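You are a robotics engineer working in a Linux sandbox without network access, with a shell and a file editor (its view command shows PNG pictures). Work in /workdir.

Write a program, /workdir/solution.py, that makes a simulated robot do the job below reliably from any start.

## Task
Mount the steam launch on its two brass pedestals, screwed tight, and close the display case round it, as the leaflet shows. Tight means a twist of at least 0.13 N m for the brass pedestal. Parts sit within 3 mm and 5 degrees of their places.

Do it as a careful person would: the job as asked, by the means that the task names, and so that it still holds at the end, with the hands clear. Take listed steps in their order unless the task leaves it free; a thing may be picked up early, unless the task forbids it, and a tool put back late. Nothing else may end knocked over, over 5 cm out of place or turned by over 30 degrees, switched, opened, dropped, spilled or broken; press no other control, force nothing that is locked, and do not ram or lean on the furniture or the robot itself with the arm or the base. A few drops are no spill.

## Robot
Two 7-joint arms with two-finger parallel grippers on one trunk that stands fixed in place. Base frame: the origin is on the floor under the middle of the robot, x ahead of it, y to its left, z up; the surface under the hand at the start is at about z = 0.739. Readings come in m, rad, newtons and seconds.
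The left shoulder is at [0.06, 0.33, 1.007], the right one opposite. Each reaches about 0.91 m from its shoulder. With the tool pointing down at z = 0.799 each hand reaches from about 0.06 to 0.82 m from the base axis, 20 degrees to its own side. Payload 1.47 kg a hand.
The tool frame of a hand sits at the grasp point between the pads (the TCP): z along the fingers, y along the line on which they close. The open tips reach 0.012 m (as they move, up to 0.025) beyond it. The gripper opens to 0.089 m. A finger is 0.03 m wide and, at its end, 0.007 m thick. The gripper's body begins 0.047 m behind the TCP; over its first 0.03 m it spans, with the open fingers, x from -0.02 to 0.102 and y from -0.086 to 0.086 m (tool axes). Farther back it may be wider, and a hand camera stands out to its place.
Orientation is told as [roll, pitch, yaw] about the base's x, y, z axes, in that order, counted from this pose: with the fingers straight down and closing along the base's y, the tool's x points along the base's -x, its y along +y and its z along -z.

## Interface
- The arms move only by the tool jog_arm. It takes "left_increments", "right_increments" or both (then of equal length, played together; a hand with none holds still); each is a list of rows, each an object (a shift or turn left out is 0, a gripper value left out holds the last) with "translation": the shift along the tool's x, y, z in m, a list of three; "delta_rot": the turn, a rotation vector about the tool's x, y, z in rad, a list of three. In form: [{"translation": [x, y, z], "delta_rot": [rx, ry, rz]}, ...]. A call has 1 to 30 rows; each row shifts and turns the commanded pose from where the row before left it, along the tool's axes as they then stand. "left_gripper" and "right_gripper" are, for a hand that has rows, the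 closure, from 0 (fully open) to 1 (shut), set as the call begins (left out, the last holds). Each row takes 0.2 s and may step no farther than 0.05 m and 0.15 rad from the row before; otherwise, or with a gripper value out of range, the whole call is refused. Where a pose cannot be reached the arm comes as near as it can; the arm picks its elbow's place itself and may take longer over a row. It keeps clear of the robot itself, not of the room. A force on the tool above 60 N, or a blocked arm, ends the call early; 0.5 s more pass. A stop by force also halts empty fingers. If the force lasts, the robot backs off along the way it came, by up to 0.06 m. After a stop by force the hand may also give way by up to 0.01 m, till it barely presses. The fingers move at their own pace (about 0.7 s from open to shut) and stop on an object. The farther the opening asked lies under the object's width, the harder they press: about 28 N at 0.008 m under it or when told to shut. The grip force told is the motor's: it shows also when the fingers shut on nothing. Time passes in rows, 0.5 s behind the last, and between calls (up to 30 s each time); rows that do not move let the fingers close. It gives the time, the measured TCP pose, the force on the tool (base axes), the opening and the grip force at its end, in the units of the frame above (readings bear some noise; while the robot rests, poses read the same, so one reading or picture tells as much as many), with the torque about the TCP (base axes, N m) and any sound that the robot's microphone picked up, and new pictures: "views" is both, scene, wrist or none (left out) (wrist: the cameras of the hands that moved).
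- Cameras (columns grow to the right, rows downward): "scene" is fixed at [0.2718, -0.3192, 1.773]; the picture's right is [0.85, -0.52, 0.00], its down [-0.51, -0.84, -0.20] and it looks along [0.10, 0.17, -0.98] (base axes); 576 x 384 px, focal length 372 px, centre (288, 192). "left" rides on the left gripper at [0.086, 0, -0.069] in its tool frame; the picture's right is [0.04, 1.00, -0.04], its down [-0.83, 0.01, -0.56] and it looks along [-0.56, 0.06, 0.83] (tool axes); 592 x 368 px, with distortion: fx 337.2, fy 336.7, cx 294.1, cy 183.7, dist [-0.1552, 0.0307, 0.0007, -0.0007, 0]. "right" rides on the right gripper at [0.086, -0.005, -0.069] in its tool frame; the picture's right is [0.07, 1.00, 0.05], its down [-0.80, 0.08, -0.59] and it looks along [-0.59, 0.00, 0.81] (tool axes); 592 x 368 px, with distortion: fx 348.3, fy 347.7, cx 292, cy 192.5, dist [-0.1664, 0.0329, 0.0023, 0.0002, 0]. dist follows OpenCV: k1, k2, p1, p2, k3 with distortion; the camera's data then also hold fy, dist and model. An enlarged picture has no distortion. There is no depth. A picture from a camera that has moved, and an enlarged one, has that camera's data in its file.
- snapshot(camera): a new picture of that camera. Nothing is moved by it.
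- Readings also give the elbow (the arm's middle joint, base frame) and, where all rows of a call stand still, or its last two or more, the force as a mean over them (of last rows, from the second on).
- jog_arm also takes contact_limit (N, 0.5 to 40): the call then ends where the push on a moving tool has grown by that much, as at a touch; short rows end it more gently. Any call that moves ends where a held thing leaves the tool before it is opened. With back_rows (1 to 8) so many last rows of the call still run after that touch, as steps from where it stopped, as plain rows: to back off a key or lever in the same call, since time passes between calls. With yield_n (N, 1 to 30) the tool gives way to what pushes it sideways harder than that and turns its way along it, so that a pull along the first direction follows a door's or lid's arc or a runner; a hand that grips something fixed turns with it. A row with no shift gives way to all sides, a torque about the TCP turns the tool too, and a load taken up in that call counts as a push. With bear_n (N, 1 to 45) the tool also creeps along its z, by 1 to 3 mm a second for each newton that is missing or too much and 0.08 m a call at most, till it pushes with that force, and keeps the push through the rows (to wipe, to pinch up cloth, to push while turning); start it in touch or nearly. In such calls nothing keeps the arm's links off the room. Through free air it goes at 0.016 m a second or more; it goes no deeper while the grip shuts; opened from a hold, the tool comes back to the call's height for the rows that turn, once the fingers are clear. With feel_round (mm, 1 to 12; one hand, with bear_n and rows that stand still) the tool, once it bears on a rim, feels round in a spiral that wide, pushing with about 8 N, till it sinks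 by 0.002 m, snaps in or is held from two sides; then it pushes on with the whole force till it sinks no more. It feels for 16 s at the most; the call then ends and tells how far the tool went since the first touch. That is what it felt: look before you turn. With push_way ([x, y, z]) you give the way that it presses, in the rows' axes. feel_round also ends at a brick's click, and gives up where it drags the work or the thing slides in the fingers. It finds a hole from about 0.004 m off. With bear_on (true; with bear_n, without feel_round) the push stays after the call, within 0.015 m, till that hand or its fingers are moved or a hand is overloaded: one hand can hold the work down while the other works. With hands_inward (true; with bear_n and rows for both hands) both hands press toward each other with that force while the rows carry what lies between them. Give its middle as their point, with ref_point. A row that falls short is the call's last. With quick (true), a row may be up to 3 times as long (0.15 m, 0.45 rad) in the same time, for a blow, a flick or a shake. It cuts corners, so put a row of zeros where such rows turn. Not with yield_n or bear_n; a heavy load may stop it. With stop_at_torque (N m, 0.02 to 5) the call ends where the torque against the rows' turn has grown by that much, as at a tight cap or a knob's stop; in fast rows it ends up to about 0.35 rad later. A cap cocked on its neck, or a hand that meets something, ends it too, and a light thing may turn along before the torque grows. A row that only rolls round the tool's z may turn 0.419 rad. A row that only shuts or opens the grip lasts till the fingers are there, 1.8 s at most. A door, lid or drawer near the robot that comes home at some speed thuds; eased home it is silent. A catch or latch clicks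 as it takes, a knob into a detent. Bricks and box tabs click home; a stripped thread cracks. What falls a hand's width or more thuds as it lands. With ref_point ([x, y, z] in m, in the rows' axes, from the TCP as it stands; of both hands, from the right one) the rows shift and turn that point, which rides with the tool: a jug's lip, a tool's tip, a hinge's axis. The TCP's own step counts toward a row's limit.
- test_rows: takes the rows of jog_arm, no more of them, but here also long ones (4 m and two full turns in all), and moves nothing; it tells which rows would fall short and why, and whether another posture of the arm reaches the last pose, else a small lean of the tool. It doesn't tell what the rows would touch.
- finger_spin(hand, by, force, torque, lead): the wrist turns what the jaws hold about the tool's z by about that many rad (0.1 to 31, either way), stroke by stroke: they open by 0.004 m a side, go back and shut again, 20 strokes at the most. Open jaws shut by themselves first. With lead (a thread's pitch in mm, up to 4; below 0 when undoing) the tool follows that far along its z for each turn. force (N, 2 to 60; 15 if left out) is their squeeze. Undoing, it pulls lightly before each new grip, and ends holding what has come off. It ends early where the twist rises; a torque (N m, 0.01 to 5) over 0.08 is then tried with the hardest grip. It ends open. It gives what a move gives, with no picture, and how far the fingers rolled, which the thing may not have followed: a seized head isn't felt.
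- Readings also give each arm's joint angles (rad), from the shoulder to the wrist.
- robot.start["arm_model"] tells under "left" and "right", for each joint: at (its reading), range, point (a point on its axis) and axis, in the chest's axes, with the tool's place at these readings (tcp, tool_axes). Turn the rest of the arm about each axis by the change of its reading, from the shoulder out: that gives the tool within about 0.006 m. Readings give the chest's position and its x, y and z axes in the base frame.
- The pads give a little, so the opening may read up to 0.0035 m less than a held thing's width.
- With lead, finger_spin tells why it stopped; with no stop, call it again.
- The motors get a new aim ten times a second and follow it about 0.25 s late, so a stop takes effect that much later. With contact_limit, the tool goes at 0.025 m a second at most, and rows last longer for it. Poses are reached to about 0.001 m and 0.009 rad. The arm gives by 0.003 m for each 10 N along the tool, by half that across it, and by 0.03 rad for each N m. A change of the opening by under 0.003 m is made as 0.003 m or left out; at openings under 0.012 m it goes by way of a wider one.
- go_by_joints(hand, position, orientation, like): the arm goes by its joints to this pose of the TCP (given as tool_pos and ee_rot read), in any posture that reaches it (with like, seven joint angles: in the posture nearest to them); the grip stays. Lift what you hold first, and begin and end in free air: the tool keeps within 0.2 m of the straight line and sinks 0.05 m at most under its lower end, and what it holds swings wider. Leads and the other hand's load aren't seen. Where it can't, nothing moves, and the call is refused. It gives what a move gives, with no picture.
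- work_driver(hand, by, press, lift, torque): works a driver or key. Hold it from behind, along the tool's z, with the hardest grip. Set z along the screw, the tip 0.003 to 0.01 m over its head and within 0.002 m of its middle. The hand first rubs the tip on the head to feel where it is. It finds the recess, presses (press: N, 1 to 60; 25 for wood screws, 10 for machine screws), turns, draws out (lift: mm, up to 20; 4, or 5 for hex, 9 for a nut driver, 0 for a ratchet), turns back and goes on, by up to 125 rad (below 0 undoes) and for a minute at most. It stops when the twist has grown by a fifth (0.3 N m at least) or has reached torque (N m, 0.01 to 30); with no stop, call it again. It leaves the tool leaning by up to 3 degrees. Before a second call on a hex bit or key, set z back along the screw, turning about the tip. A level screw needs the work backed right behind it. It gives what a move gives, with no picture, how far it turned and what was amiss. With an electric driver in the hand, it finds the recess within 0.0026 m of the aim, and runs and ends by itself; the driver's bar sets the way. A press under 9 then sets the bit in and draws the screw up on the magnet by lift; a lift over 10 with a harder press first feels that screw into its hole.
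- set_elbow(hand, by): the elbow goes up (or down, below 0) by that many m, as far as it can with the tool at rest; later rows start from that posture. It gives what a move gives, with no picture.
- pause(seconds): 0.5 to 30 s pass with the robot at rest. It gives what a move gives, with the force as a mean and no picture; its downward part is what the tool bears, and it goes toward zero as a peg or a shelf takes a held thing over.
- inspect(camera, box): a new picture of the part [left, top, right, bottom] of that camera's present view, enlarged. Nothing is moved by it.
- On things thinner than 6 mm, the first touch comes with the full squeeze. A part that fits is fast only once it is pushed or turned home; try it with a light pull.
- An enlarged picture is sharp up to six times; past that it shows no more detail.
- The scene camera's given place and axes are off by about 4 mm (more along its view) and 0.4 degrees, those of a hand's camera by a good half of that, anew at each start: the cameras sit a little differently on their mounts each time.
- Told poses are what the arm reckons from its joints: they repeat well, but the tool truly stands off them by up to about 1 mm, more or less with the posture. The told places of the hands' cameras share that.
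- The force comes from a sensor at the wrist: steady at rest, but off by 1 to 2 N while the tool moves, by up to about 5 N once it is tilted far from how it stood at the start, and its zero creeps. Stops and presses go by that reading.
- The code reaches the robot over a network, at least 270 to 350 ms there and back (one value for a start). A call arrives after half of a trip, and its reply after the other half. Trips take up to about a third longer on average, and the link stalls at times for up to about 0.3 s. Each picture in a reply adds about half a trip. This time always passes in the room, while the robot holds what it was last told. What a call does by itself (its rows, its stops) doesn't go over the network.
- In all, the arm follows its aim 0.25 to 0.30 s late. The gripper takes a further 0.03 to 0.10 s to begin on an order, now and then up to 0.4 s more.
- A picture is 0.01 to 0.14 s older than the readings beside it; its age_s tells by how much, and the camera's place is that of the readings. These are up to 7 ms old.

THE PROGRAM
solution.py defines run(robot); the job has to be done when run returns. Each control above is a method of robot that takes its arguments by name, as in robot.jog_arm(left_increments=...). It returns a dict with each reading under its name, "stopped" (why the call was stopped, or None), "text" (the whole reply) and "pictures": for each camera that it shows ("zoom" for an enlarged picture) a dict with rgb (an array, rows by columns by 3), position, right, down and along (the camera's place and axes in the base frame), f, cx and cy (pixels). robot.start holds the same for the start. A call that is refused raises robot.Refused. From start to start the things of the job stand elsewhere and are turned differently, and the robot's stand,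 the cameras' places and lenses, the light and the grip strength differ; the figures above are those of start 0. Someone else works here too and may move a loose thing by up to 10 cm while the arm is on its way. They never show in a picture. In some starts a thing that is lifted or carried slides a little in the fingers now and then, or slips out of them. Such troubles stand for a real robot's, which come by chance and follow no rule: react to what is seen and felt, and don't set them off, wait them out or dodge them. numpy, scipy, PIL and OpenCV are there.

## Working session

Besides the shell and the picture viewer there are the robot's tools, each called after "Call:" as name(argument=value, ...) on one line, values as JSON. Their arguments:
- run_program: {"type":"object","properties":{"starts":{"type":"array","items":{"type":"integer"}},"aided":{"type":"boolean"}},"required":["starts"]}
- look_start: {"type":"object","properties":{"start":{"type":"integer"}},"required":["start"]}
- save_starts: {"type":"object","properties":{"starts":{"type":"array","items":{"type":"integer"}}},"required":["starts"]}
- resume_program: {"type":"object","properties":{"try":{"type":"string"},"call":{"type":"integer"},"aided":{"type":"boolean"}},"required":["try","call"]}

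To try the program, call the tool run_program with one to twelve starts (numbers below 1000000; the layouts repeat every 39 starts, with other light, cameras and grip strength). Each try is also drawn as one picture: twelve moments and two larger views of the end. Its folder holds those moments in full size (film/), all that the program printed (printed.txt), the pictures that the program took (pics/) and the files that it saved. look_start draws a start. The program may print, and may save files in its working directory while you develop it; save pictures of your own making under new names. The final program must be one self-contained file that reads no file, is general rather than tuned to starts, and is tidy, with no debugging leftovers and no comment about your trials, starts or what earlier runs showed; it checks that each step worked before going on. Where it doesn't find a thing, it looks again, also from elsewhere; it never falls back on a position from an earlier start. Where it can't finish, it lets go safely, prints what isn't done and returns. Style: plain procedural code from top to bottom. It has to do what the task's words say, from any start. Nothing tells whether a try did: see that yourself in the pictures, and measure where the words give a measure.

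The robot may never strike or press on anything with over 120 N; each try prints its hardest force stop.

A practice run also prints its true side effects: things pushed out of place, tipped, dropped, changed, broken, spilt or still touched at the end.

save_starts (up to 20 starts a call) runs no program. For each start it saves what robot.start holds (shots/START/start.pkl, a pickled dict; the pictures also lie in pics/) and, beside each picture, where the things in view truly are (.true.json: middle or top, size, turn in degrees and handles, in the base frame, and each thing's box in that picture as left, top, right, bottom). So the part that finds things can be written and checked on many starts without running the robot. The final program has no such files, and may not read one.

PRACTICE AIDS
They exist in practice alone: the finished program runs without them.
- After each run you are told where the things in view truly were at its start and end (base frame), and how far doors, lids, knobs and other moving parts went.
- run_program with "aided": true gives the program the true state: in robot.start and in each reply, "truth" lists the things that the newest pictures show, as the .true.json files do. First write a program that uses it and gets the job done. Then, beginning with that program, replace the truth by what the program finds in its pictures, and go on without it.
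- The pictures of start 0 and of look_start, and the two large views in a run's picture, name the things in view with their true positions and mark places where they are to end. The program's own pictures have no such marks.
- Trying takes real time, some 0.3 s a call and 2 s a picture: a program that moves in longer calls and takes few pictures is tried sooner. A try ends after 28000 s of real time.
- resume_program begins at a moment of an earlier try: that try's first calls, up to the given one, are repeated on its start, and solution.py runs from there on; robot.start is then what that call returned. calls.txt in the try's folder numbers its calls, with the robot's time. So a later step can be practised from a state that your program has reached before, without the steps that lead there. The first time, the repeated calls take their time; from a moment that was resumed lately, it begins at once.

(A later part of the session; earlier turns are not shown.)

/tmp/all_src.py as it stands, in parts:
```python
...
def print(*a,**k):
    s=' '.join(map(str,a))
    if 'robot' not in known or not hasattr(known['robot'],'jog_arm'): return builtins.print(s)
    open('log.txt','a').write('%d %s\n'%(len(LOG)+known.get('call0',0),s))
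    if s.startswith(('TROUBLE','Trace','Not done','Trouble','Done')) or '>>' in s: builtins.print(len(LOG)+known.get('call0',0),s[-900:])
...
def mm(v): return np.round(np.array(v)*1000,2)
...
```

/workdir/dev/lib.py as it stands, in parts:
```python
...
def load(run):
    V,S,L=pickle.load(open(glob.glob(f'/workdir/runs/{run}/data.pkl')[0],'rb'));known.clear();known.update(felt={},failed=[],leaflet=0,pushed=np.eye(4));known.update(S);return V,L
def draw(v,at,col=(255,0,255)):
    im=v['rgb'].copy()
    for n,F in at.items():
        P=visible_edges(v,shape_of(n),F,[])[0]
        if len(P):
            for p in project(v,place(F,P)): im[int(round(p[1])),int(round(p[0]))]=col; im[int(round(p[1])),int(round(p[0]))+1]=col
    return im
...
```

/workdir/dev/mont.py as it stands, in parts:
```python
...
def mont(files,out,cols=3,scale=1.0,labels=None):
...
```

```bash
cd /workdir/dev; ./r <<'E'
V,L=load('051_start142')
def T(i,n): return [(t['centre'],t.get('yaw'),t.get('tilt')) for t in L[i][2].get('truth',[]) if n in t['name']]
for i in list(range(427,431))+list(range(450,492)):
    c,x,r=L[i]
    if 'time_s' not in r: continue
    h='left' if 'left_increments' in x or x.get('hand')=='left' else 'right'
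    print(i+1,c[:4],h[0],len(x.get(h+'_increments',[])),mm(r[h+'_tool_pos']),r[h+'_contact_force'],mm(r[h+'_grip_width']),(r['stopped'] or '')[:40],T(i,'case base')[:1],[b[0] for b in T(i,'board')])
vs=[v for v in V if 430<=v['call']<=503]
print([(v['call'],v['camera']) for v in vs])
mont([draw(v,{n:v['at'][n] for n in ('short pane 2',)}) for v in vs if v['call'] in (435,440,445,452,458,466,493,498,503)],'/tmp/m.png',3,0.7)
E
```

```text
428 jog_ l 2 [537.6 286.3 866.7] [-0.4, -2.4, -0.7] 2.8  [([0.5, 0.03, 0.822], 89.0, 0)] [[0.447, 0.044, 0.759]]
429 jog_ l 4 [538.  287.2 896.9] [-0.4, 0.3, -0.9] 2.8  [([0.5, 0.03, 0.822], 89.0, 0)] [[0.447, 0.044, 0.759]]
430 jog_ l 15 [ 518.6  115.9 1022. ] [-0.3, 0.3, -0.3] 0.0 stopped in row 9 (left hand): the held t [([0.5, 0.03, 0.822], 89.0, 0)] [[0.447, 0.044, 0.759]]
431 jog_ l 2 [ 518.5  115.9 1022. ] [-0.5, 0.1, -0.5] 8.1  [([0.5, 0.03, 0.822], 89.0, 0)] [[0.447, 0.044, 0.759]]
451 jog_ l 10 [560.5 169.8 907. ] [-0.5, 0.0, -0.4] 52.4  [([0.5, 0.03, 0.822], 89.0, 0)] [[0.447, 0.044, 0.759]]
453 jog_ l 1 [560.5 172.1 901.2] [-0.8, -0.6, -0.6] 52.4  [([0.5, 0.03, 0.822], 89.0, 0)] [[0.447, 0.044, 0.759]]
454 jog_ l 13 [552.4 189.4 855.5] [-0.6, -0.3, -0.3] 52.4  [([0.5, 0.03, 0.822], 89.0, 0)] [[0.447, 0.044, 0.759]]
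455 jog_ l 2 [552.8 192.  858.3] [-1.0, 4.0, 4.5] 16.5  [([0.494, 0.01, 0.822], 92.0, 0)] [[0.447, 0.044, 0.759]]
456 jog_ l 7 [552.3 191.8 907.9] [-0.6, 3.0, -1.2] 3.1  [([0.497, -0.013, 0.822], 92.0, 0)] [[0.447, 0.044, 0.759]]
457 jog_ l 17 [ 455.4  -14.  1006.6] [-0.9, -0.7, -1.2] 2.8  [([0.497, -0.013, 0.822], 92.0, 0)] [[0.447, 0.044, 0.759]]
459 jog_ l 15 [558.5 192.1 924.7] [3.1, 2.9, 24.8] 8.4  [([0.518, 0.09, 0.822], 94.0, 0)] [[0.447, 0.044, 0.759]]
460 jog_ r 12 [ 450.7 -117.9 1038.6] [0.1, -0.3, -0.8] 88.5  [([0.518, 0.09, 0.822], 94.0, 0)] [[0.447, 0.044, 0.759]]
461 jog_ r 6 [ 493.7   21.1 1026.7] [0.2, -0.1, -0.5] 88.5  [([0.518, 0.09, 0.822], 94.0, 0)] [[0.447, 0.044, 0.759]]
463 jog_ l 2 [555.6 191.4 915. ] [5.3, 4.3, 30.7] 11.2  [([0.518, 0.09, 0.822], 94.0, 0)] [[0.447, 0.044, 0.759]]
464 jog_ r 30 [ 451.9   38.9 1215. ] [0.2, -0.7, -0.3] 88.5  [([0.518, 0.09, 0.822], 94.0, 0)] [[0.447, 0.044, 0.759]]
465 jog_ r 19 [ 432.5   51.8 1014.6] [-0.3, 0.0, -0.6] 88.5  [([0.517, 0.09, 0.822], 94.0, 0)] [[0.447, 0.044, 0.759]]
467 jog_ l 2 [554.  190.  912.1] [6.9, 3.5, 34.5] 12.9  [([0.517, 0.09, 0.822], 94.0, 0)] [[0.447, 0.044, 0.759]]
468 jog_ r 30 [ 374.8   27.8 1239.5] [-0.3, 0.0, -0.7] 88.5  [([0.527, 0.085, 0.822], 91.0, 0)] [[0.447, 0.044, 0.759]]
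469 jog_ r 16 [ 419.4  100.6 1113.8] [0.1, 0.1, -0.7] 88.5  [([0.527, 0.085, 0.822], 91.0, 0)] [[0.447, 0.044, 0.759]]
471 jog_ l 2 [542.6 185.7 886.7] [-2.4, 1.6, 0.3] 2.8  [([0.527, 0.085, 0.822], 91.0, 0)] [[0.447, 0.044, 0.759]]
472 jog_ r 11 [ 404.  -113.  1076.4] [-0.4, 0.2, -1.1] 88.5  [([0.527, 0.084, 0.822], 91.0, 0)] [[0.447, 0.044, 0.759]]
474 jog_ l 2 [550.2 188.9 904.7] [-3.2, 1.2, -0.7] 2.8  [([0.527, 0.084, 0.822], 91.0, 0)] [[0.447, 0.044, 0.759]]
475 go_b r 0 [ 404.5 -112.1 1076.8] [-0.3, 0.0, -0.7] 88.5  [([0.527, 0.084, 0.822], 91.0, 0)] [[0.447, 0.044, 0.759]]
476 jog_ r 14 [ 493.9   40.7 1145.2] [0.1, -0.1, -0.8] 88.5  [([0.527, 0.084, 0.822], 91.0, 0)] [[0.447, 0.044, 0.759]]
478 jog_ l 2 [552.  189.3 908.1] [-3.7, 1.0, -0.9] 2.8  [([0.527, 0.084, 0.822], 90.0, 0)] [[0.447, 0.044, 0.759]]
479 jog_ r 7 [ 440.9 -166.  1077.5] [-0.1, 0.0, -0.8] 88.5  [([0.527, 0.084, 0.822], 90.0, 0)] [[0.447, 0.044, 0.759]]
481 jog_ l 2 [552.3 189.7 908.5] [-4.1, 1.3, -0.1] 2.8  [([0.528, 0.084, 0.822], 90.0, 0)] [[0.447, 0.044, 0.759]]
482 jog_ r 7 [ 522.9   34.7 1020.1] [0.0, -0.2, -0.6] 88.5  [([0.528, 0.084, 0.822], 90.0, 0)] [[0.447, 0.044, 0.759]]
484 jog_ l 2 [552.6 189.6 908.7] [-3.8, 1.4, -0.2] 3.1  [([0.528, 0.084, 0.822], 90.0, 0)] [[0.447, 0.044, 0.759]]
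485 jog_ r 30 [ 436.3   34.4 1245.2] [-0.5, 0.1, -0.7] 88.5  [([0.528, 0.084, 0.822], 90.0, 0)] [[0.447, 0.044, 0.759]]
486 jog_ r 22 [ 429.3   88.3 1055.9] [0.0, 0.1, -0.5] 88.5  [([0.528, 0.084, 0.822], 90.0, 0)] [[0.447, 0.044, 0.759]]
488 go_b r 0 [ 428.4   88.8 1055.6] [-0.2, 0.1, -0.6] 88.5  [([0.528, 0.084, 0.822], 90.0, 0)] [[0.447, 0.044, 0.759]]
489 jog_ r 10 [ 377.  -249.1 1063.5] [0.5, 0.0, -0.8] 88.5  [([0.528, 0.084, 0.822], 90.0, 0)] [[0.447, 0.044, 0.759]]
490 jog_ r 7 [ 345.8 -451.1 1068.3] [0.0, 0.0, -0.7] 88.5  [([0.528, 0.084, 0.822], 90.0, 0)] [[0.447, 0.044, 0.759]]
491 jog_ l 8 [553.  190.5 998.7] [-0.9, -0.2, -1.4] 2.8  [([0.528, 0.084, 0.822], 90.0, 0)] [[0.447, 0.044, 0.759]]
492 jog_ l 11 [ 481.2   32.9 1006.5] [-0.9, -0.3, -1.1] 2.8  [([0.528, 0.084, 0.822], 90.0, 0)] [[0.447, 0.044, 0.759]]
[(434, 'left'), (436, 'left'), (438, 'left'), (440, 'left'), (442, 'left'), (445, 'left'), (447, 'left'), (449, 'left'), (452, 'left'), (458, 'left'), (462, 'right'), (466, 'right'), (470, 'right'), (473, 'right'), (477, 'right'), (480, 'right'), (483, 'right'), (487, 'right'), (493, 'left'), (498, 'right'), (503, 'right')]
```

View /tmp/m.png

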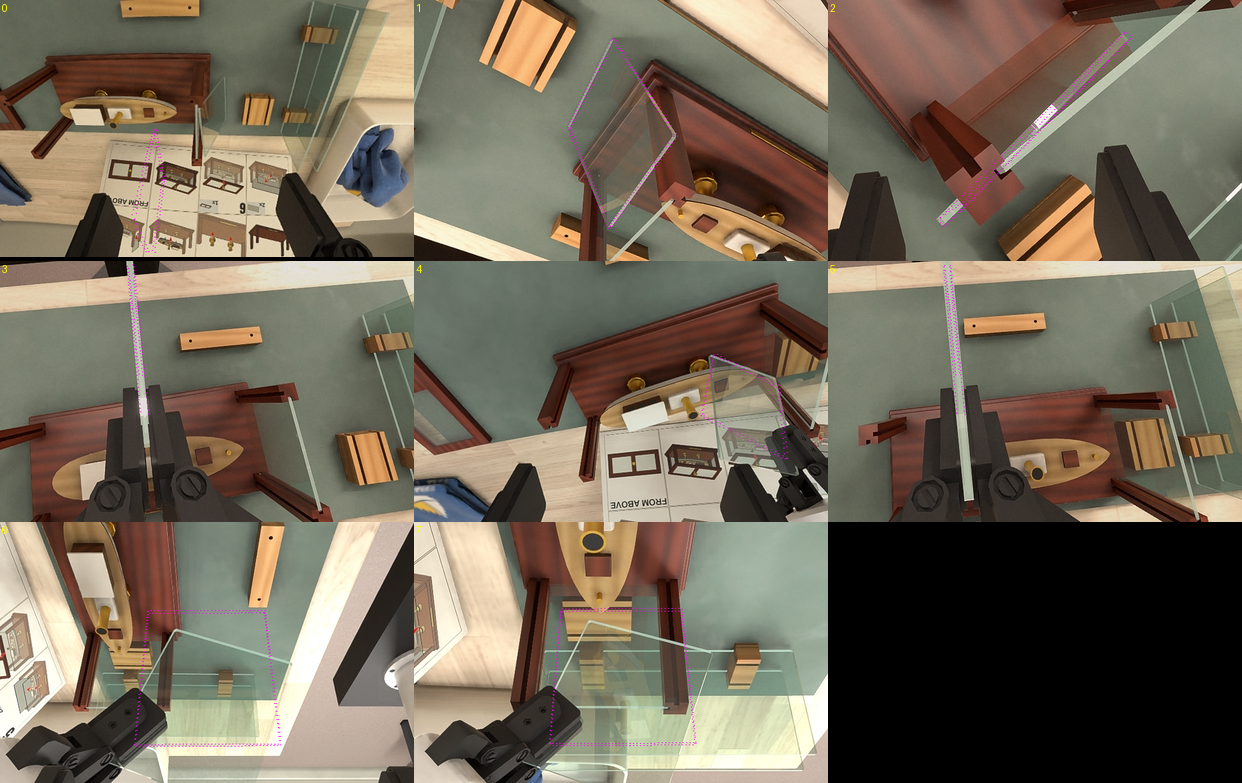

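```bash
cd /workdir/dev; ./lg 051_start141 185 215; echo ...; ./lg 051_start141 385 560 "plan "
```

```text
188 measure pedestal 2 right 0.92 err [0.7 -0.1 -0.8] 1.0
194 glance pedestal 2 [0.93] [-0.87 0.76 0.12] mm [-0. 0. 0.] mrad err [-0. -1. -0.7]
198 grip pedestal 2 left 34.1 23.86 0 [0.23 0.75 -16.14] mm [2.5 -1.9 0.4] mrad [-1.2 1. 3.6]
200 Trouble: the fingers did not get hold of the pedestal 2
206 measure pedestal 2 left 0.93 err [0.2 -0.8 -0.1] 1.0
209 glance pedestal 2 [0.91] [-0.12 0.08 -0.13] mm [0. -0. 0.] mrad err [0.1 -0.8 -0.2]
212 grip pedestal 2 left 24.1 23.86 0 [0.57 -0.1 0.07] mm [0.9 -0.9 2.3] mrad [-0.9 -0.5 -0.5]
212 sector left 0.09185424541650454 3.141592653589793
212 inward pedestal 2 12.7 12.7 0 0.25
215 glance base [0.94, 0.93] [1.19 -0.95 0. ] mm [0. -0. 5.6] mrad err [-0.4 -0.4 -0.2]
...
388 measure long pane 1 right 1.23 err [0.4 -0.3 0.2] 1.0
390 glance long pane 1 [0.71] [0. -0.1 0. ] mm [-0. -0. -0.] mrad err [0.4 -0.4 0.2]
393 grip long pane 1 right 2.9 2.88 0 [0.14 0.41 -0.2 ] mm [5. -1.8 2.6] mrad [-0.9 -0.1 2. ]
396 glance base [0.91, 0.92] [-0.74 0.73 0. ] mm [0. -0. 0.4] mrad err [1.2 -0.2 -0.2]
396 watch ((-0.3), array([0.42, -0.05, 1.08]))
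400 watch base 0.8 [1.05 -1.38 0.43] mm [-0.9 -1.9 0.1] mrad
400 in hand long pane 1 0.65 [-0.53 -0. -28.22] mm [0. 7.5 0. ] mrad err [0.2 0.1 -27.4]
403 watch base 0.89 [1.11 -1.36 0.49] mm [0.5 -2.1 0.5] mrad
403 in hand long pane 1 0.44 [-0.22 -0. 4.87] mm [-0. 0.1 0. ] mrad err [0.5 -0.2 -22.2]
403 Trouble: the long pane 1 does not sit in the fingers as it should
408 glance base [0.9, 0.9] [-0.01 0.15 0. ] mm [0. -0. 0.4] mrad err [1.4 -0.2 -0.2]
408 watch ((-0.29), array([0.47, -0.07, 1.06]))
410 watch base 0.86 [1.02 -1.02 0.18] mm [0.3 -1.1 0. ] mrad
410 in hand long pane 1 0.59 [-0.66 0.07 -24.24] mm [0. 7.3 0. ] mrad err [1.1 0.2 -52.1]
413 watch base 0.9 [1.12 -1.22 0.24] mm [0.4 -1.4 -0.4] mrad
413 in hand long pane 1 0.5 [20.2 -0.07 -25.28] mm [-0. -197.2 0. ] mrad err [3. 9.2 -78.4]
413 Trouble: the long pane 1 does not sit in the fingers as it should
418 watch ((-1.78), array([0.63, 0.28, 1.01]))
421 watch base 0.76 [1.04 -0.53 0.82] mm [2. -1.4 -1.6] mrad
421 in hand long pane 1 0.26 [2.57 0.02 -10.65] mm [-0. -23.5 -0. ] mrad err [-4.6 -34.2 29.5]
422 over [0.52 0.42 5.52] mm [2. -5. 1.2] mrad
423 feel (0, 0, 0) [0.47 0.58 -10.28] mm [2. -3. 1.2] mrad [-0.1 0. -0.2] [0.03, 0.02, 0.03]
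424 down 1.0 [0.87 0.7 -8.28] mm [2. -5. 1.2] mrad [-0.3 0.1 -0.3]
431 measure base right 0.93 err [0.8 0. -0.2] 1.0
436 measure long pane 2 left 1.21 err [0.5 -0.7 0.1] 1.0
438 glance long pane 2 [0.95] [0. 0.2 0. ] mm [-0. -0. 0.] mrad err [0.6 -0.5 0.1]
441 grip long pane 2 left 2.9 2.88 0 [0.19 -0.54 -0.4 ] mm [-2.7 3.7 1. ] mrad [-1.1 -0.4 0.5]
444 glance base [0.89, 0.89] [0.25 -0.67 0. ] mm [-0. -0. 1.2] mrad err [0.1 -0. -0.2]
444 watch ((6.25), array([0.41, -0.09, 1.03]))
451 watch base 0.91 [-0.57 0.01 0.08] mm [0. 1.4 0.4] mrad
451 in hand long pane 2 0.79 [0.01 -0. -3.17] mm [-0. -6.4 0. ] mrad err [-0.2 0.1 0.6]
454 watch base 0.92 [-0.65 0.06 0.09] mm [0.4 1.4 0.3] mrad
454 in hand long pane 2 0.81 [-0.17 -0. -1.16] mm [0. 10.3 0. ] mrad err [0. 0.3 0.2]
455 over [0.58 -0.36 5.05] mm [-4. -3.3 0.3] mrad
457 watch base 0.88 [-0.56 0.09 0.07] mm [0.6 1.3 0.4] mrad
457 in hand long pane 2 0.81 [0.19 -0. 0.47] mm [-0. -4.9 0. ] mrad err [0.2 -0.6 0.3]
457 feel (0, 0, 0) [0.2 0.06 -9.28] mm [-4. -6.2 0.3] mrad [-0.9 -0.3 -1.6] [0.06, -0.15, 0.0]
465 down [0.83 0.2 0.51] mm [-2. -2.2 0.3] mrad [-1.1 1.6 5.4] [0.22, -0.1, -0.02]
473 confirm long pane 2 0.94 1.0 [0.16 -0.52 -0.19] mm [0. -2.8 0. ] mrad
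473 == checkpoint l2 call 473 t 1241.5 cpu 163
478 measure long pane 1 right 1.06 err [0.5 0.2 0.7] 0.999
482 glance long pane 1 [0.8] [-0. -0.03 0. ] mm [-0. 0. 0.] mrad err [0.5 0.2 0.7]
485 grip long pane 1 right 2.9 2.88 0 [-0.09 0.17 -0.71] mm [3.3 -2.1 -0.1] mrad [-0.5 -0.3 1.5]
488 glance base [0.88, 0.91] [-0.71 0.91 0. ] mm [0. 0. -2.3] mrad err [1. -0.4 -0.2]
488 watch ((-0.3), array([0.42, -0.05, 1.08]))
493 watch base 0.77 [1.17 -1.12 0.4 ] mm [-0.4 -2.3 2. ] mrad
493 in hand long pane 1 0.68 [-0.08 0. -28.31] mm [-0. 9.7 -0. ] mrad err [0.6 -0.1 -25.1]
496 watch base 0.87 [1.15 -1.09 0.46] mm [0.2 -2.2 1.4] mrad
496 in hand long pane 1 0.46 [0.47 0. 3.56] mm [-0. -1.6 0. ] mrad err [1. -0.2 -20.3]
496 Trouble: the long pane 1 does not sit in the fingers as it should
501 glance base [0.89, 0.9] [-0.03 0.44 0. ] mm [0. 0. 0.3] mrad err [1.4 -0.4 -0.2]
501 watch ((-0.3), array([0.47, -0.07, 1.06]))
503 watch base 0.84 [0.72 -1.43 0.06] mm [-0.8 -1.1 1.9] mrad
503 in hand long pane 1 0.59 [-0.31 -0. -24.98] mm [-0. 10.1 0. ] mrad err [0.9 -0.5 -49.3]
506 watch base 0.89 [0.71 -1.41 0.14] mm [-0.5 -1.8 0.6] mrad
506 in hand long pane 1 0.42 [4.23 0. 0.59] mm [-0. -58.5 -0. ] mrad err [1. 1.8 -48.7]
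506 Trouble: the long pane 1 does not sit in the fingers as it should
512 watch ((-1.78), array([0.64, 0.28, 1.01]))
515 watch base 0.82 [1.48 -0.82 1.24] mm [-0.6 -0.8 0.6] mrad
515 in hand long pane 1 0.34 [8.02 0. 4.86] mm [-0. -65.1 -0. ] mrad err [3.9 -1. -41.6]
516 over [0.13 -0.3 5.25] mm [-1.8 -2.3 -0. ] mrad
517 feel (0, 0, 0) [0.03 0.33 -10.05] mm [-1.8 -1.3 -0. ] mrad [-0.2 0.1 0.3] [0.02, 0.07, 0.02]
518 down 1.0 [-0.51 0.01 -8.15] mm [-1.8 -1.3 -0. ] mrad [-0.4 -0.1 0.4]
526 measure base right 0.91 err [0.6 -0.2 -0.2] 1.0
531 measure long pane 1 right 1.17 err [0.2 0.4 -0.3] 1.0
533 glance long pane 1 [0.76] [0. -0.2 0. ] mm [-0. -0. 0.] mrad err [0.2 0.2 -0.3]
536 grip long pane 1 right 2.9 2.88 0 [-0.19 0.01 0.22] mm [2.2 -1.1 2.6] mrad [0.2 0.2 0.8]
539 glance base [0.9, 0.9] [-0.15 0.65 0. ] mm [0. 0. 0.5] mrad err [1.2 -0.2 -0.2]
539 watch ((-0.3), array([0.42, -0.05, 1.08]))
543 watch base 0.79 [1.32 -1.21 0.53] mm [-0.1 -2.2 1.1] mrad
543 in hand long pane 1 0.79 [-0.72 -0.02 -14.05] mm [-0. 2.5 0. ] mrad err [0.6 0.1 0.8]
546 watch base 0.88 [1.26 -1.23 0.61] mm [0.7 -1.6 1.2] mrad
546 in hand long pane 1 0.65 [-0.57 0. -0.32] mm [0. 0.4 -0. ] mrad err [0.8 -0.3 0.3]
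547 over [0.51 -0.95 5.78] mm [-4.9 -4.1 -5.4] mrad
549 watch base 0.87 [1.31 -1.25 0.6 ] mm [-0.4 -2.3 0.7] mrad
549 in hand long pane 1 0.73 [0.28 0. -0.2 ] mm [0. 2.5 0. ] mrad err [1. 0. 0.1]
549 feel (0, 0, 0) [-0.52 -1. -10.42] mm [-5.9 5.4 -3.6] mrad [0.6 0. -0.8] [0.03, 0.16, 0.07]
556 down [-0.1 -0.72 0.08] mm [-6.9 4.4 -2.8] mrad [-3.6 -0.2 8. ] [-0.01, 0.26, 0.07]
```

```bash
cd /workdir/dev; grep -n "stop" ../runs/051_start141/log.txt | cut -c1-200; ./r <<'E'
V,L=load('051_start141')
vs=[v for v in V if v['call'] in (400,493,543)]
n='long pane 1'
ims=[]
for v in vs:
    ims+= [v['rgb'], draw(v,{n:v['at'][n]})]
mont(ims,'/tmp/m.png',2,1)
print(vs[0]['rgb'].shape)
E
cat src/50_fit.py src/40_camera.py
```

```text
59:130    [130] stop: stopped in row 2 (right hand): the force on the tool passed its limit at 60 N (the readings are from after the stop); the commanded pose is now the me
(373, 592, 3)
# ---------------------------------------------------------------- fitting shapes to edges

CAMERA_SPREAD = (0.002, 0.002, 0.005, 0.004, 0.004, 0.004, 0.004)
LOOSE = (0.01, 0.01, 0.01, 0.2, 0.2, 0.2)
LEVEL = (0.01, 0.01, 0.01, 1e-5, 1e-5, 0.2)
SLIDING = (0.01, 0.01, 1e-6, 1e-5, 1e-5, 0.2)
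CREEPING = (0.0005, 0.0005, 1e-6, 1e-5, 1e-5, 0.005)
HIDING_NOTHING = ("glass", "window", "felt")


def behind(view, points, shape, frame):
    to_shape = inverse(frame)
    pieces = [piece for solid in shape if solid["paint"] not in HIDING_NOTHING for piece in solid["pieces"]]
    return hidden(carry(to_shape, eye_of(view)[:3, 3]) / known["size"], carry(to_shape, points) / known["size"], pieces)


def visible_edges(view, shape, frame, others):
    """Points, some pixels apart, on those edges of the shape that the view shows, and the edges' directions."""
    edges = np.concatenate([solid["edges"] for solid in shape])
    clear = np.concatenate([np.full(len(solid["edges"]), solid["paint"] == "glass") for solid in shape])
    eye = carry(inverse(frame), eye_of(view)[:3, 3]) / known["size"]
    sight = eye - edges[:, :2].mean(1)
    facing = np.einsum("nk,nfk->nf", sight, edges[:, 2:]) > 0
    sharp = np.sum(edges[:, 2] * edges[:, 3], 1) < 0.75
    shown = (facing[:, 0] != facing[:, 1]) | (facing[:, 0] & sharp) | clear
    spans = edges[:, 1] - edges[:, 0]
    lengths = view["focal"][0] * np.linalg.norm(np.cross(spans, unit(sight)), axis=1) / np.linalg.norm(sight, axis=1)
    ends = np.cumsum(lengths * shown)
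    marks = np.arange(2.0, ends[-1], 5.0)
    which = np.searchsorted(ends, marks)
    shares = 1 - (ends[which] - marks) / lengths[which]
    points = edges[which, 0] + shares[:, None] * spans[which]
    keep = np.flatnonzero(in_frame(view, project(view, place(frame, points)), 4))
    spots = place(frame, points[keep])
    covered = behind_fingers(view, spots)
    for other_shape, other_frame in [(shape, frame), *others]:
        covered |= behind(view, spots, other_shape, other_frame)
    keep = keep[~covered]
    return points[keep], unit(spans[which[keep]]), which[keep], shares[keep]


def edge_marks(view, shape, frame, others, reach):
    """For points on the shape's edges, the steps in colour that lie across them within reach (m)."""
    points, directions, which, shares = visible_edges(view, shape, frame, others)
    if len(points) < 3:
        return None
    spots = place(frame, points)
    pixels = project(view, spots)
    tangents = unit(project(view, place(frame, points + 0.2 * MM * directions)) - pixels)
    normals = tangents[:, ::-1] * (1, -1)
    grain = np.linalg.norm(spots - eye_of(view)[:3, 3], axis=1) / view["focal"][0]
    half = int(np.clip(reach / np.median(grain), 3, 70)) + 3
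    offsets = np.arange(-half, half + 1.0)
    image = view["rgb"].astype(np.float32)
    across = pixels[:, None] + offsets[:, None] * normals[:, None]
    profile = np.mean([sample(image, across + k * tangents[:, None]) for k in (-2.4, -1.2, 0, 1.2, 2.4)], 0)
    slope = np.linalg.norm(ndimage.gaussian_filter1d(profile, 0.9, axis=1, order=1), axis=2)
    strength = slope / (ndimage.gaussian_filter1d(profile.mean(2), 2, axis=1) + 40)
    left, middle, right = slope[:, :-2], slope[:, 1:-1], slope[:, 2:]
    peaks = (middle > left) & (middle >= right)
    finer = np.where(peaks, 0.5 * (left - right) / np.minimum(left - 2 * middle + right, -1e-6), 0)
    weights = peaks * np.clip((strength[:, 1:-1] - 0.012) / 0.06, 0, 1)
    best = np.argsort(-weights, 1)[:, :8]
    return {"view": view, "points": points, "pixels": pixels, "normals": normals, "grain": grain,
            "which": which, "shares": shares,
            "at": np.take_along_axis(offsets[1:-1] + finer, best, 1), "weights": np.take_along_axis(weights, best, 1)}


def pull_of_edges(marks, offsets, blur):
    """Where the near steps in colour pull each point (pixels), and how surely."""
    width = np.maximum(blur / marks["grain"], 0.7)[:, None]
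    near = marks["weights"] * np.exp(-0.5 * ((marks["at"] - offsets[:, None]) / width) ** 2)
    total = near.sum(1)
    return (near * marks["at"]).sum(1) / np.maximum(total, 1e-9), total / (total + 0.25)


def fit(name, frame, views, doubt, freedom, resize=0.0, cameras=()):
    """Lay a part's shape on the edges in the views, from a frame that is up to doubt (m) off.

    freedom tells how far it may shift along and turn about its own axes, resize how far the parts' size may change.
    The cameras named are corrected too. Gives the frame and the share of its edges that were seen.
    """
    shape = shape_of(name)
    middle = corners_of(name)[:, 2].max() / 2 * Z
    spread = np.r_[freedom, CAMERA_SPREAD * len(cameras), [resize] * bool(resize)]
    values = np.concatenate([np.zeros(6), *(known["fix"][camera] for camera in cameras), [0] * bool(resize)])
    size = known["size"]

    def adopt(trial):
        known["fix"].update({camera: trial[6 + 7 * i:13 + 7 * i] for i, camera in enumerate(cameras)})
        known["size"] = size + trial[-1] * bool(resize)
        return frame @ shift(middle) @ nudge(trial[:6]) @ shift(-middle)

    def offsets(trial):
        moved = adopt(trial)
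        return np.concatenate([np.sum((project(m["view"], place(moved, m["points"])) - m["pixels"]) * m["normals"], 1)
                               for m in found])

    support = 0.0
    for blur in np.geomspace(doubt, 0.15 * MM, int(np.log2(doubt / MM) + 5)):
        found = [edge_marks(view, shape, adopt(values), things_but(name, view=view), 3 * blur) for view in views]
        found = [marks for marks in found if marks]
        if not found:
            return frame, 0.0
        marks = {key: np.concatenate([m[key] for m in found]) for key in ("grain", "at", "weights")}
        now = offsets(values)
        slopes = np.transpose([offsets(values + step) - now for step in 1e-6 * np.eye(len(values))]) / 1e-6
        for _ in range(12):
            wanted, sure = pull_of_edges(marks, now, blur)
            weights = sure / np.maximum(2 * blur / marks["grain"], 1.5) ** 2
            change = np.linalg.solve(slopes.T @ (slopes * weights[:, None]) + np.diag(spread ** -2),
                                     slopes.T @ (weights * (wanted - now)) - values * spread ** -2)
            values, now = values + change, now + slopes @ change
        support = np.mean(sure > 0.25)
    return adopt(values), support


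# ---------------------------------------------------------------- cameras

def as_view(picture, camera):
    view = {"rgb": picture["rgb"], "camera": camera, "told": camera_pose(picture),
            "focal": np.array([picture["f"], picture.get("fy", picture["f"])]),
            "centre": np.array([picture["cx"], picture["cy"]]) - 0.5, "dist": picture.get("dist"),
            "held": {name: known["at"][name] for name, _ in known["held"].values()}}
    if camera in HANDS:
        view.update(tool=view["told"] @ inverse(known["mount"][camera]), width=opening(camera))
    return view


def eye_of(view):
    return view["told"] @ nudge(known["fix"][view["camera"]][:6])


def focal_of(view):
    return view["focal"] * (1 + known["fix"][view["camera"]][6])


def through_lens(view, local):
    """Pixels of points that are given in the camera's frame."""
    flat = local[..., :2] / np.maximum(local[..., 2:], 0.01)
    if view["dist"] is not None:
        k1, k2, p1, p2 = view["dist"][:4]
        x, y = flat[..., 0], flat[..., 1]
        r2 = np.minimum(x * x + y * y, 4)
        radial = 1 + k1 * r2 + k2 * r2 * r2
        flat = np.stack([x * radial + 2 * p1 * x * y + p2 * (r2 + 2 * x * x),
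                         y * radial + p1 * (r2 + 2 * y * y) + 2 * p2 * x * y], -1)
    return np.where(local[..., 2:] > 0.01, flat * focal_of(view) + view["centre"], -1e4)


def project(view, points):
    return through_lens(view, carry(inverse(eye_of(view)), points))


def rays(view, pixels):
    flat = (np.reshape(pixels, (-1, 2)) - view["centre"]) / focal_of(view)
    if view["dist"] is not None:
        flat = cv2.undistortPointsIter(flat[:, None], np.eye(3), np.array(view["dist"], float), None, None,
                                       (cv2.TERM_CRITERIA_COUNT, 30, 0))[:, 0]
    return unit(np.c_[flat, np.ones(len(flat))]) @ eye_of(view)[:3, :3].T


def in_frame(view, pixels, margin=2):
    height, width = view["rgb"].shape[:2]
    return np.all((pixels >= margin) & (pixels <= np.array([width, height]) - 1 - margin), -1)


def sample(image, pixels):
    flat = np.reshape(pixels, (-1, pixels.shape[-2], 2)).astype(np.float32)
    parts = [cv2.remap(image, flat[i:i + 30000], None, cv2.INTER_LINEAR, borderMode=cv2.BORDER_REPLICATE)
             for i in range(0, len(flat), 30000)]
    return np.concatenate(parts).reshape(pixels.shape[:-1] + image.shape[2:])


def behind_fingers(view, points):
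    if "tool" not in view:
        return np.zeros(len(points), bool)
    if "fingers" not in view:
        view["fingers"] = [hull_planes(finger) for finger in finger_corners(view["width"])]
    to_tool = inverse(view["tool"])
    return hidden(carry(to_tool, eye_of(view)[:3, 3]), carry(to_tool, points), view["fingers"])


def foreseen_view(camera):
    """The camera's present view, without a new picture."""
    view = as_view(known["lens"][camera], camera)
    if camera in HANDS:
        view.update(tool=tool_pose(camera), told=tool_pose(camera) @ known["mount"][camera])
    return view


def snapshot(camera):
    return as_view(act("snapshot", camera=camera)["pictures"][camera], camera)


def close_up(camera, points, margin=0.01):
    """An enlarged picture of the points with a margin (m) round them."""
    view = foreseen_view(camera)
    points = np.reshape(points, (-1, 3))
    pixels = project(view, points)
    size = np.array(view["rgb"].shape[1::-1])
    border = margin * view["focal"][0] / np.linalg.norm(points - view["told"][:3, 3], axis=1).min()
    low, high = np.clip(pixels.min(0) - border, 0, size), np.clip(pixels.max(0) + border, 0, size)
    half = np.maximum((high - low) / 2, size / 14)
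    middle = np.clip((low + high) / 2, half, size - half)
    box = [int(round(edge)) for edge in (*(middle - half), *(middle + half))]
    return as_view(act("inspect", camera=camera, box=box)["pictures"]["zoom"], camera)
```

View /tmp/m.png

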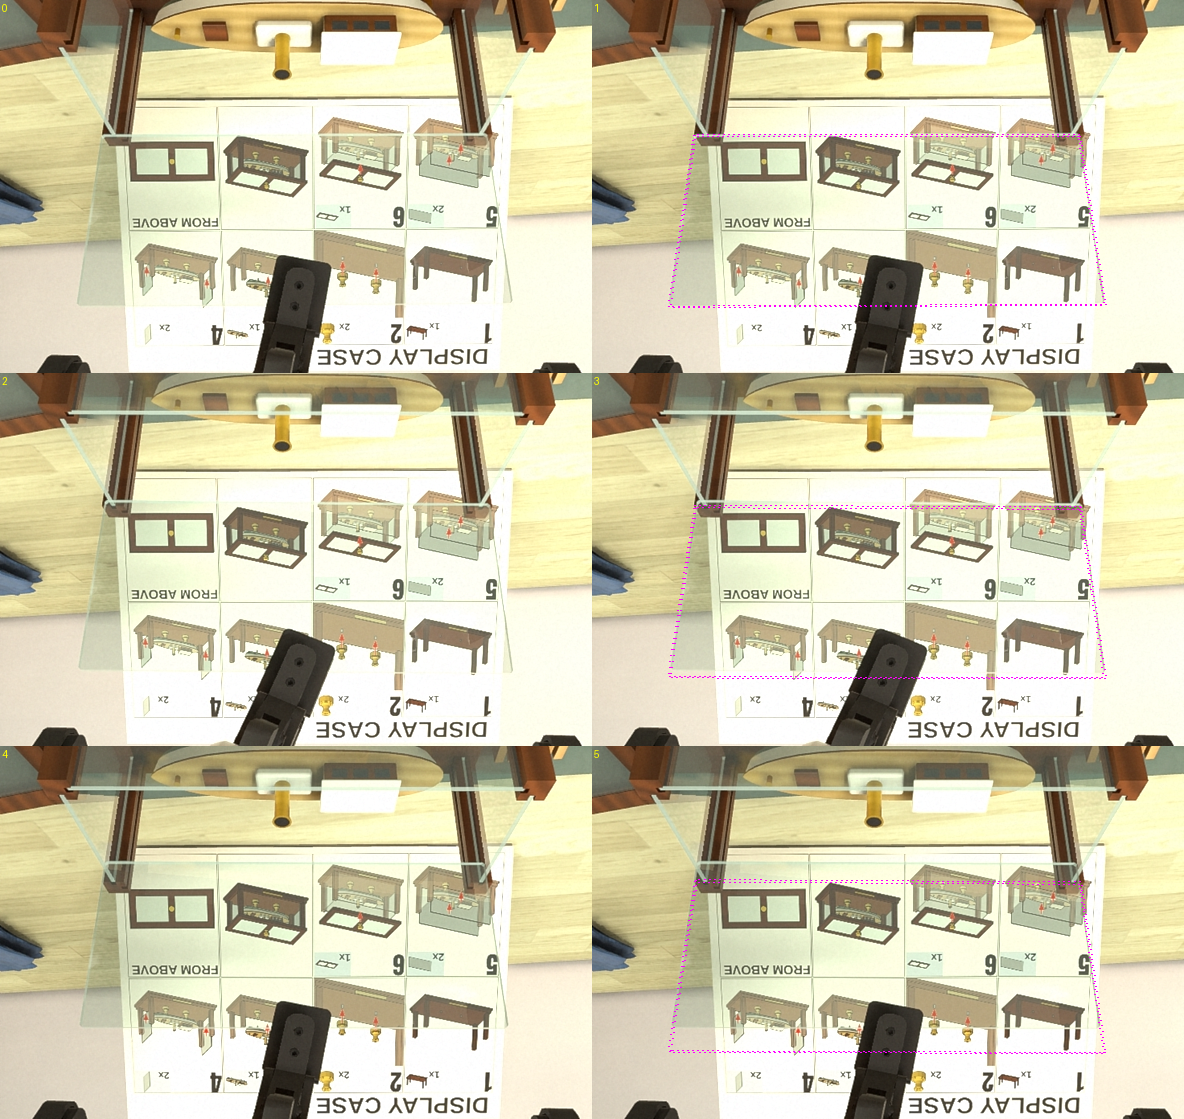

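```bash
cd /workdir/dev; awk '$1>=105 && $1<=150' ../runs/051_start141/log.txt | sed 's/  */ /g' | cut -c1-170; ./r <<'E'
V,L=load('051_start141')
for i in range(122,134):
    c,x,r=L[i]
    print(i+1,c,{k:v for k,v in x.items() if 'incr' not in k},len(x.get('right_increments',[])),mm(r['right_tool_pos']),r['right_ee_rot'],r['right_contact_force'],r['right_wrist_torque'],mm(r['right_grip_width']))
E
```

```text
106 glance base [0.92, 0.92] [-0.22 0.15 0. ] mm [ 0. 0. -2.5] mrad err [ 1.2 0.8 -0.2]
107 in hand pedestal 1 0.97 [0.04 0.35 0.67] mm [ 1.2 -1.4 -32.6] mrad err [ 0.9 -0.2 -0.1]
111 on stud [-0.06 -0.08 3.43] mm [2.6 1.2 0. ] mrad [-3.7 -2.2 8.8]
112 stroke True [-1.09 0.16 0.6 ] mm [ 3.1 3.1 3139.2] mrad [-6.1 -2.8 11.5] 0.03 0.0241
115 stroke True [-0.67 -1.11 1.4 ] mm [ -6.3 3.1 3141.2] mrad [ 3. -0.1 1.5] 0.02 0.0237
118 stroke True [0.51 0.02 1.3 ] mm [ 3.1 -4.7 -3139. ] mrad [ 0. -0.2 2.8] 0.02 0.0237
121 stroke True [ 0.58 -0.19 0.1 ] mm [ 0. -7.8 -3137. ] mrad [-1.2 0.1 4.8] 0.03 0.0237
124 stroke True [-0.35 -0.96 1.5 ] mm [ -3.1 -7.8 -3123. ] mrad [-0.4 0.4 2.7] 0.02 0.0237
127 stroke True [0.8 0.59 0.5 ] mm [ -7.7 -6.3 -3121. ] mrad [-1.3 2.3 2.5] 0.02 0.0237
130 [130] stop: stopped in row 2 (right hand): the force on the tool passed its limit at 60 N (the readings are from after the stop); the commanded pose is now the me
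130 stroke False [0.11 1.4 0.6 ] mm [-10. -0.1 24. ] mrad [-1.5 -1.7 0.3] 0.03 0.0237
136 tight 0.04 [-2.3 0.2 6.3] 0.0237
137 tight 0.03 [-2.7 0.5 6.5] 0.0237
138 tight 0.03 [-0.5 1.3 5.6] 0.0237
139 tight 0.02 [-0.3 1.1 5.2] 0.0237
139 stroke True [0.14 1.6 0.3 ] mm [ -2.2 0.6 343. ] mrad [-0.3 1.1 5.2] 0.02 0.0237
142 stroke True [-0.34 -0.25 0.5 ] mm [ 7.5 -1.6 -2795. ] mrad [2.1 2.2 3.5] 0.03 0.0237
145 stroke False [ 0.55 -0.39 0.3 ] mm [ -1.2 3.9 593. ] mrad [0.1 0.1 0.1] -0.08 0.0237
123 jog_arm {} 1 [ 571.4 -145.   794.4] [-0.003, 0.007, -0.161] [0.2, 0.1, 0.2] [-0.01, 0.04, 0.02] 34.1
124 jog_arm {'stop_at_torque': 0.07, 'right_gripper': 1.0} 24 [ 571.8 -145.8  793.5] [-0.005, -0.002, 2.974] [-0.4, 0.4, 2.7] [0.04, 0.02, 0.02] 23.7
125 jog_arm {'right_gripper': 0.6187202877778597} 11 [ 572.  -145.3  793.3] [-0.002, 0.001, -0.161] [0.2, -0.3, 0.0] [0.05, 0.02, 0.02] 34.1
126 jog_arm {} 1 [ 570.9 -145.3  794.4] [-0.002, 0.002, -0.162] [0.2, 0.0, 0.2] [0.01, 0.04, 0.01] 34.1
127 jog_arm {'stop_at_torque': 0.07, 'right_gripper': 1.0} 24 [ 570.9 -144.1  794.1] [-0.004, -0.005, 2.972] [-1.3, 2.3, 2.5] [0.07, -0.03, 0.02] 23.7
128 jog_arm {'right_gripper': 0.6187202877778597} 11 [ 571.6 -144.5  793.9] [-0.001, 0.002, -0.16] [0.2, 0.1, 0.4] [0.01, 0.03, 0.02] 34.1
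129 jog_arm {} 1 [ 571.4 -145.   793.8] [-0.002, 0.002, -0.175] [0.1, -0.2, 0.0] [0.04, 0.02, 0.02] 34.1
130 jog_arm {'stop_at_torque': 0.07, 'right_gripper': 1.0} 24 [ 571.7 -143.4  793.6] [0.01, 0.0, -0.173] [-1.5, -1.7, 0.3] [0.08, -0.08, 0.03] 23.7
131 jog_arm {'right_gripper': 0.6187202877778597} 4 [ 572.6 -142.1  795.5] [0.01, 0.0, -0.173] [0.3, -0.1, 0.2] [0.02, 0.05, 0.01] 34.1
132 jog_arm {} 1 [ 571.6 -145.1  793.8] [0.002, -0.005, -0.173] [0.4, -0.2, 0.2] [0.04, 0.05, 0.01] 34.1
133 jog_arm {'right_gripper': 1.0} 2 [ 571.6 -143.4  794. ] [0.002, 0.002, -0.171] [0.9, 2.6, 0.3] [0.07, -0.01, 0.03] 23.7
134 jog_arm {} 2 [ 571.6 -143.3  794. ] [0.0, 0.003, -0.171] [-1.5, 1.0, 4.2] [0.08, 0.05, 0.03] 23.7
```

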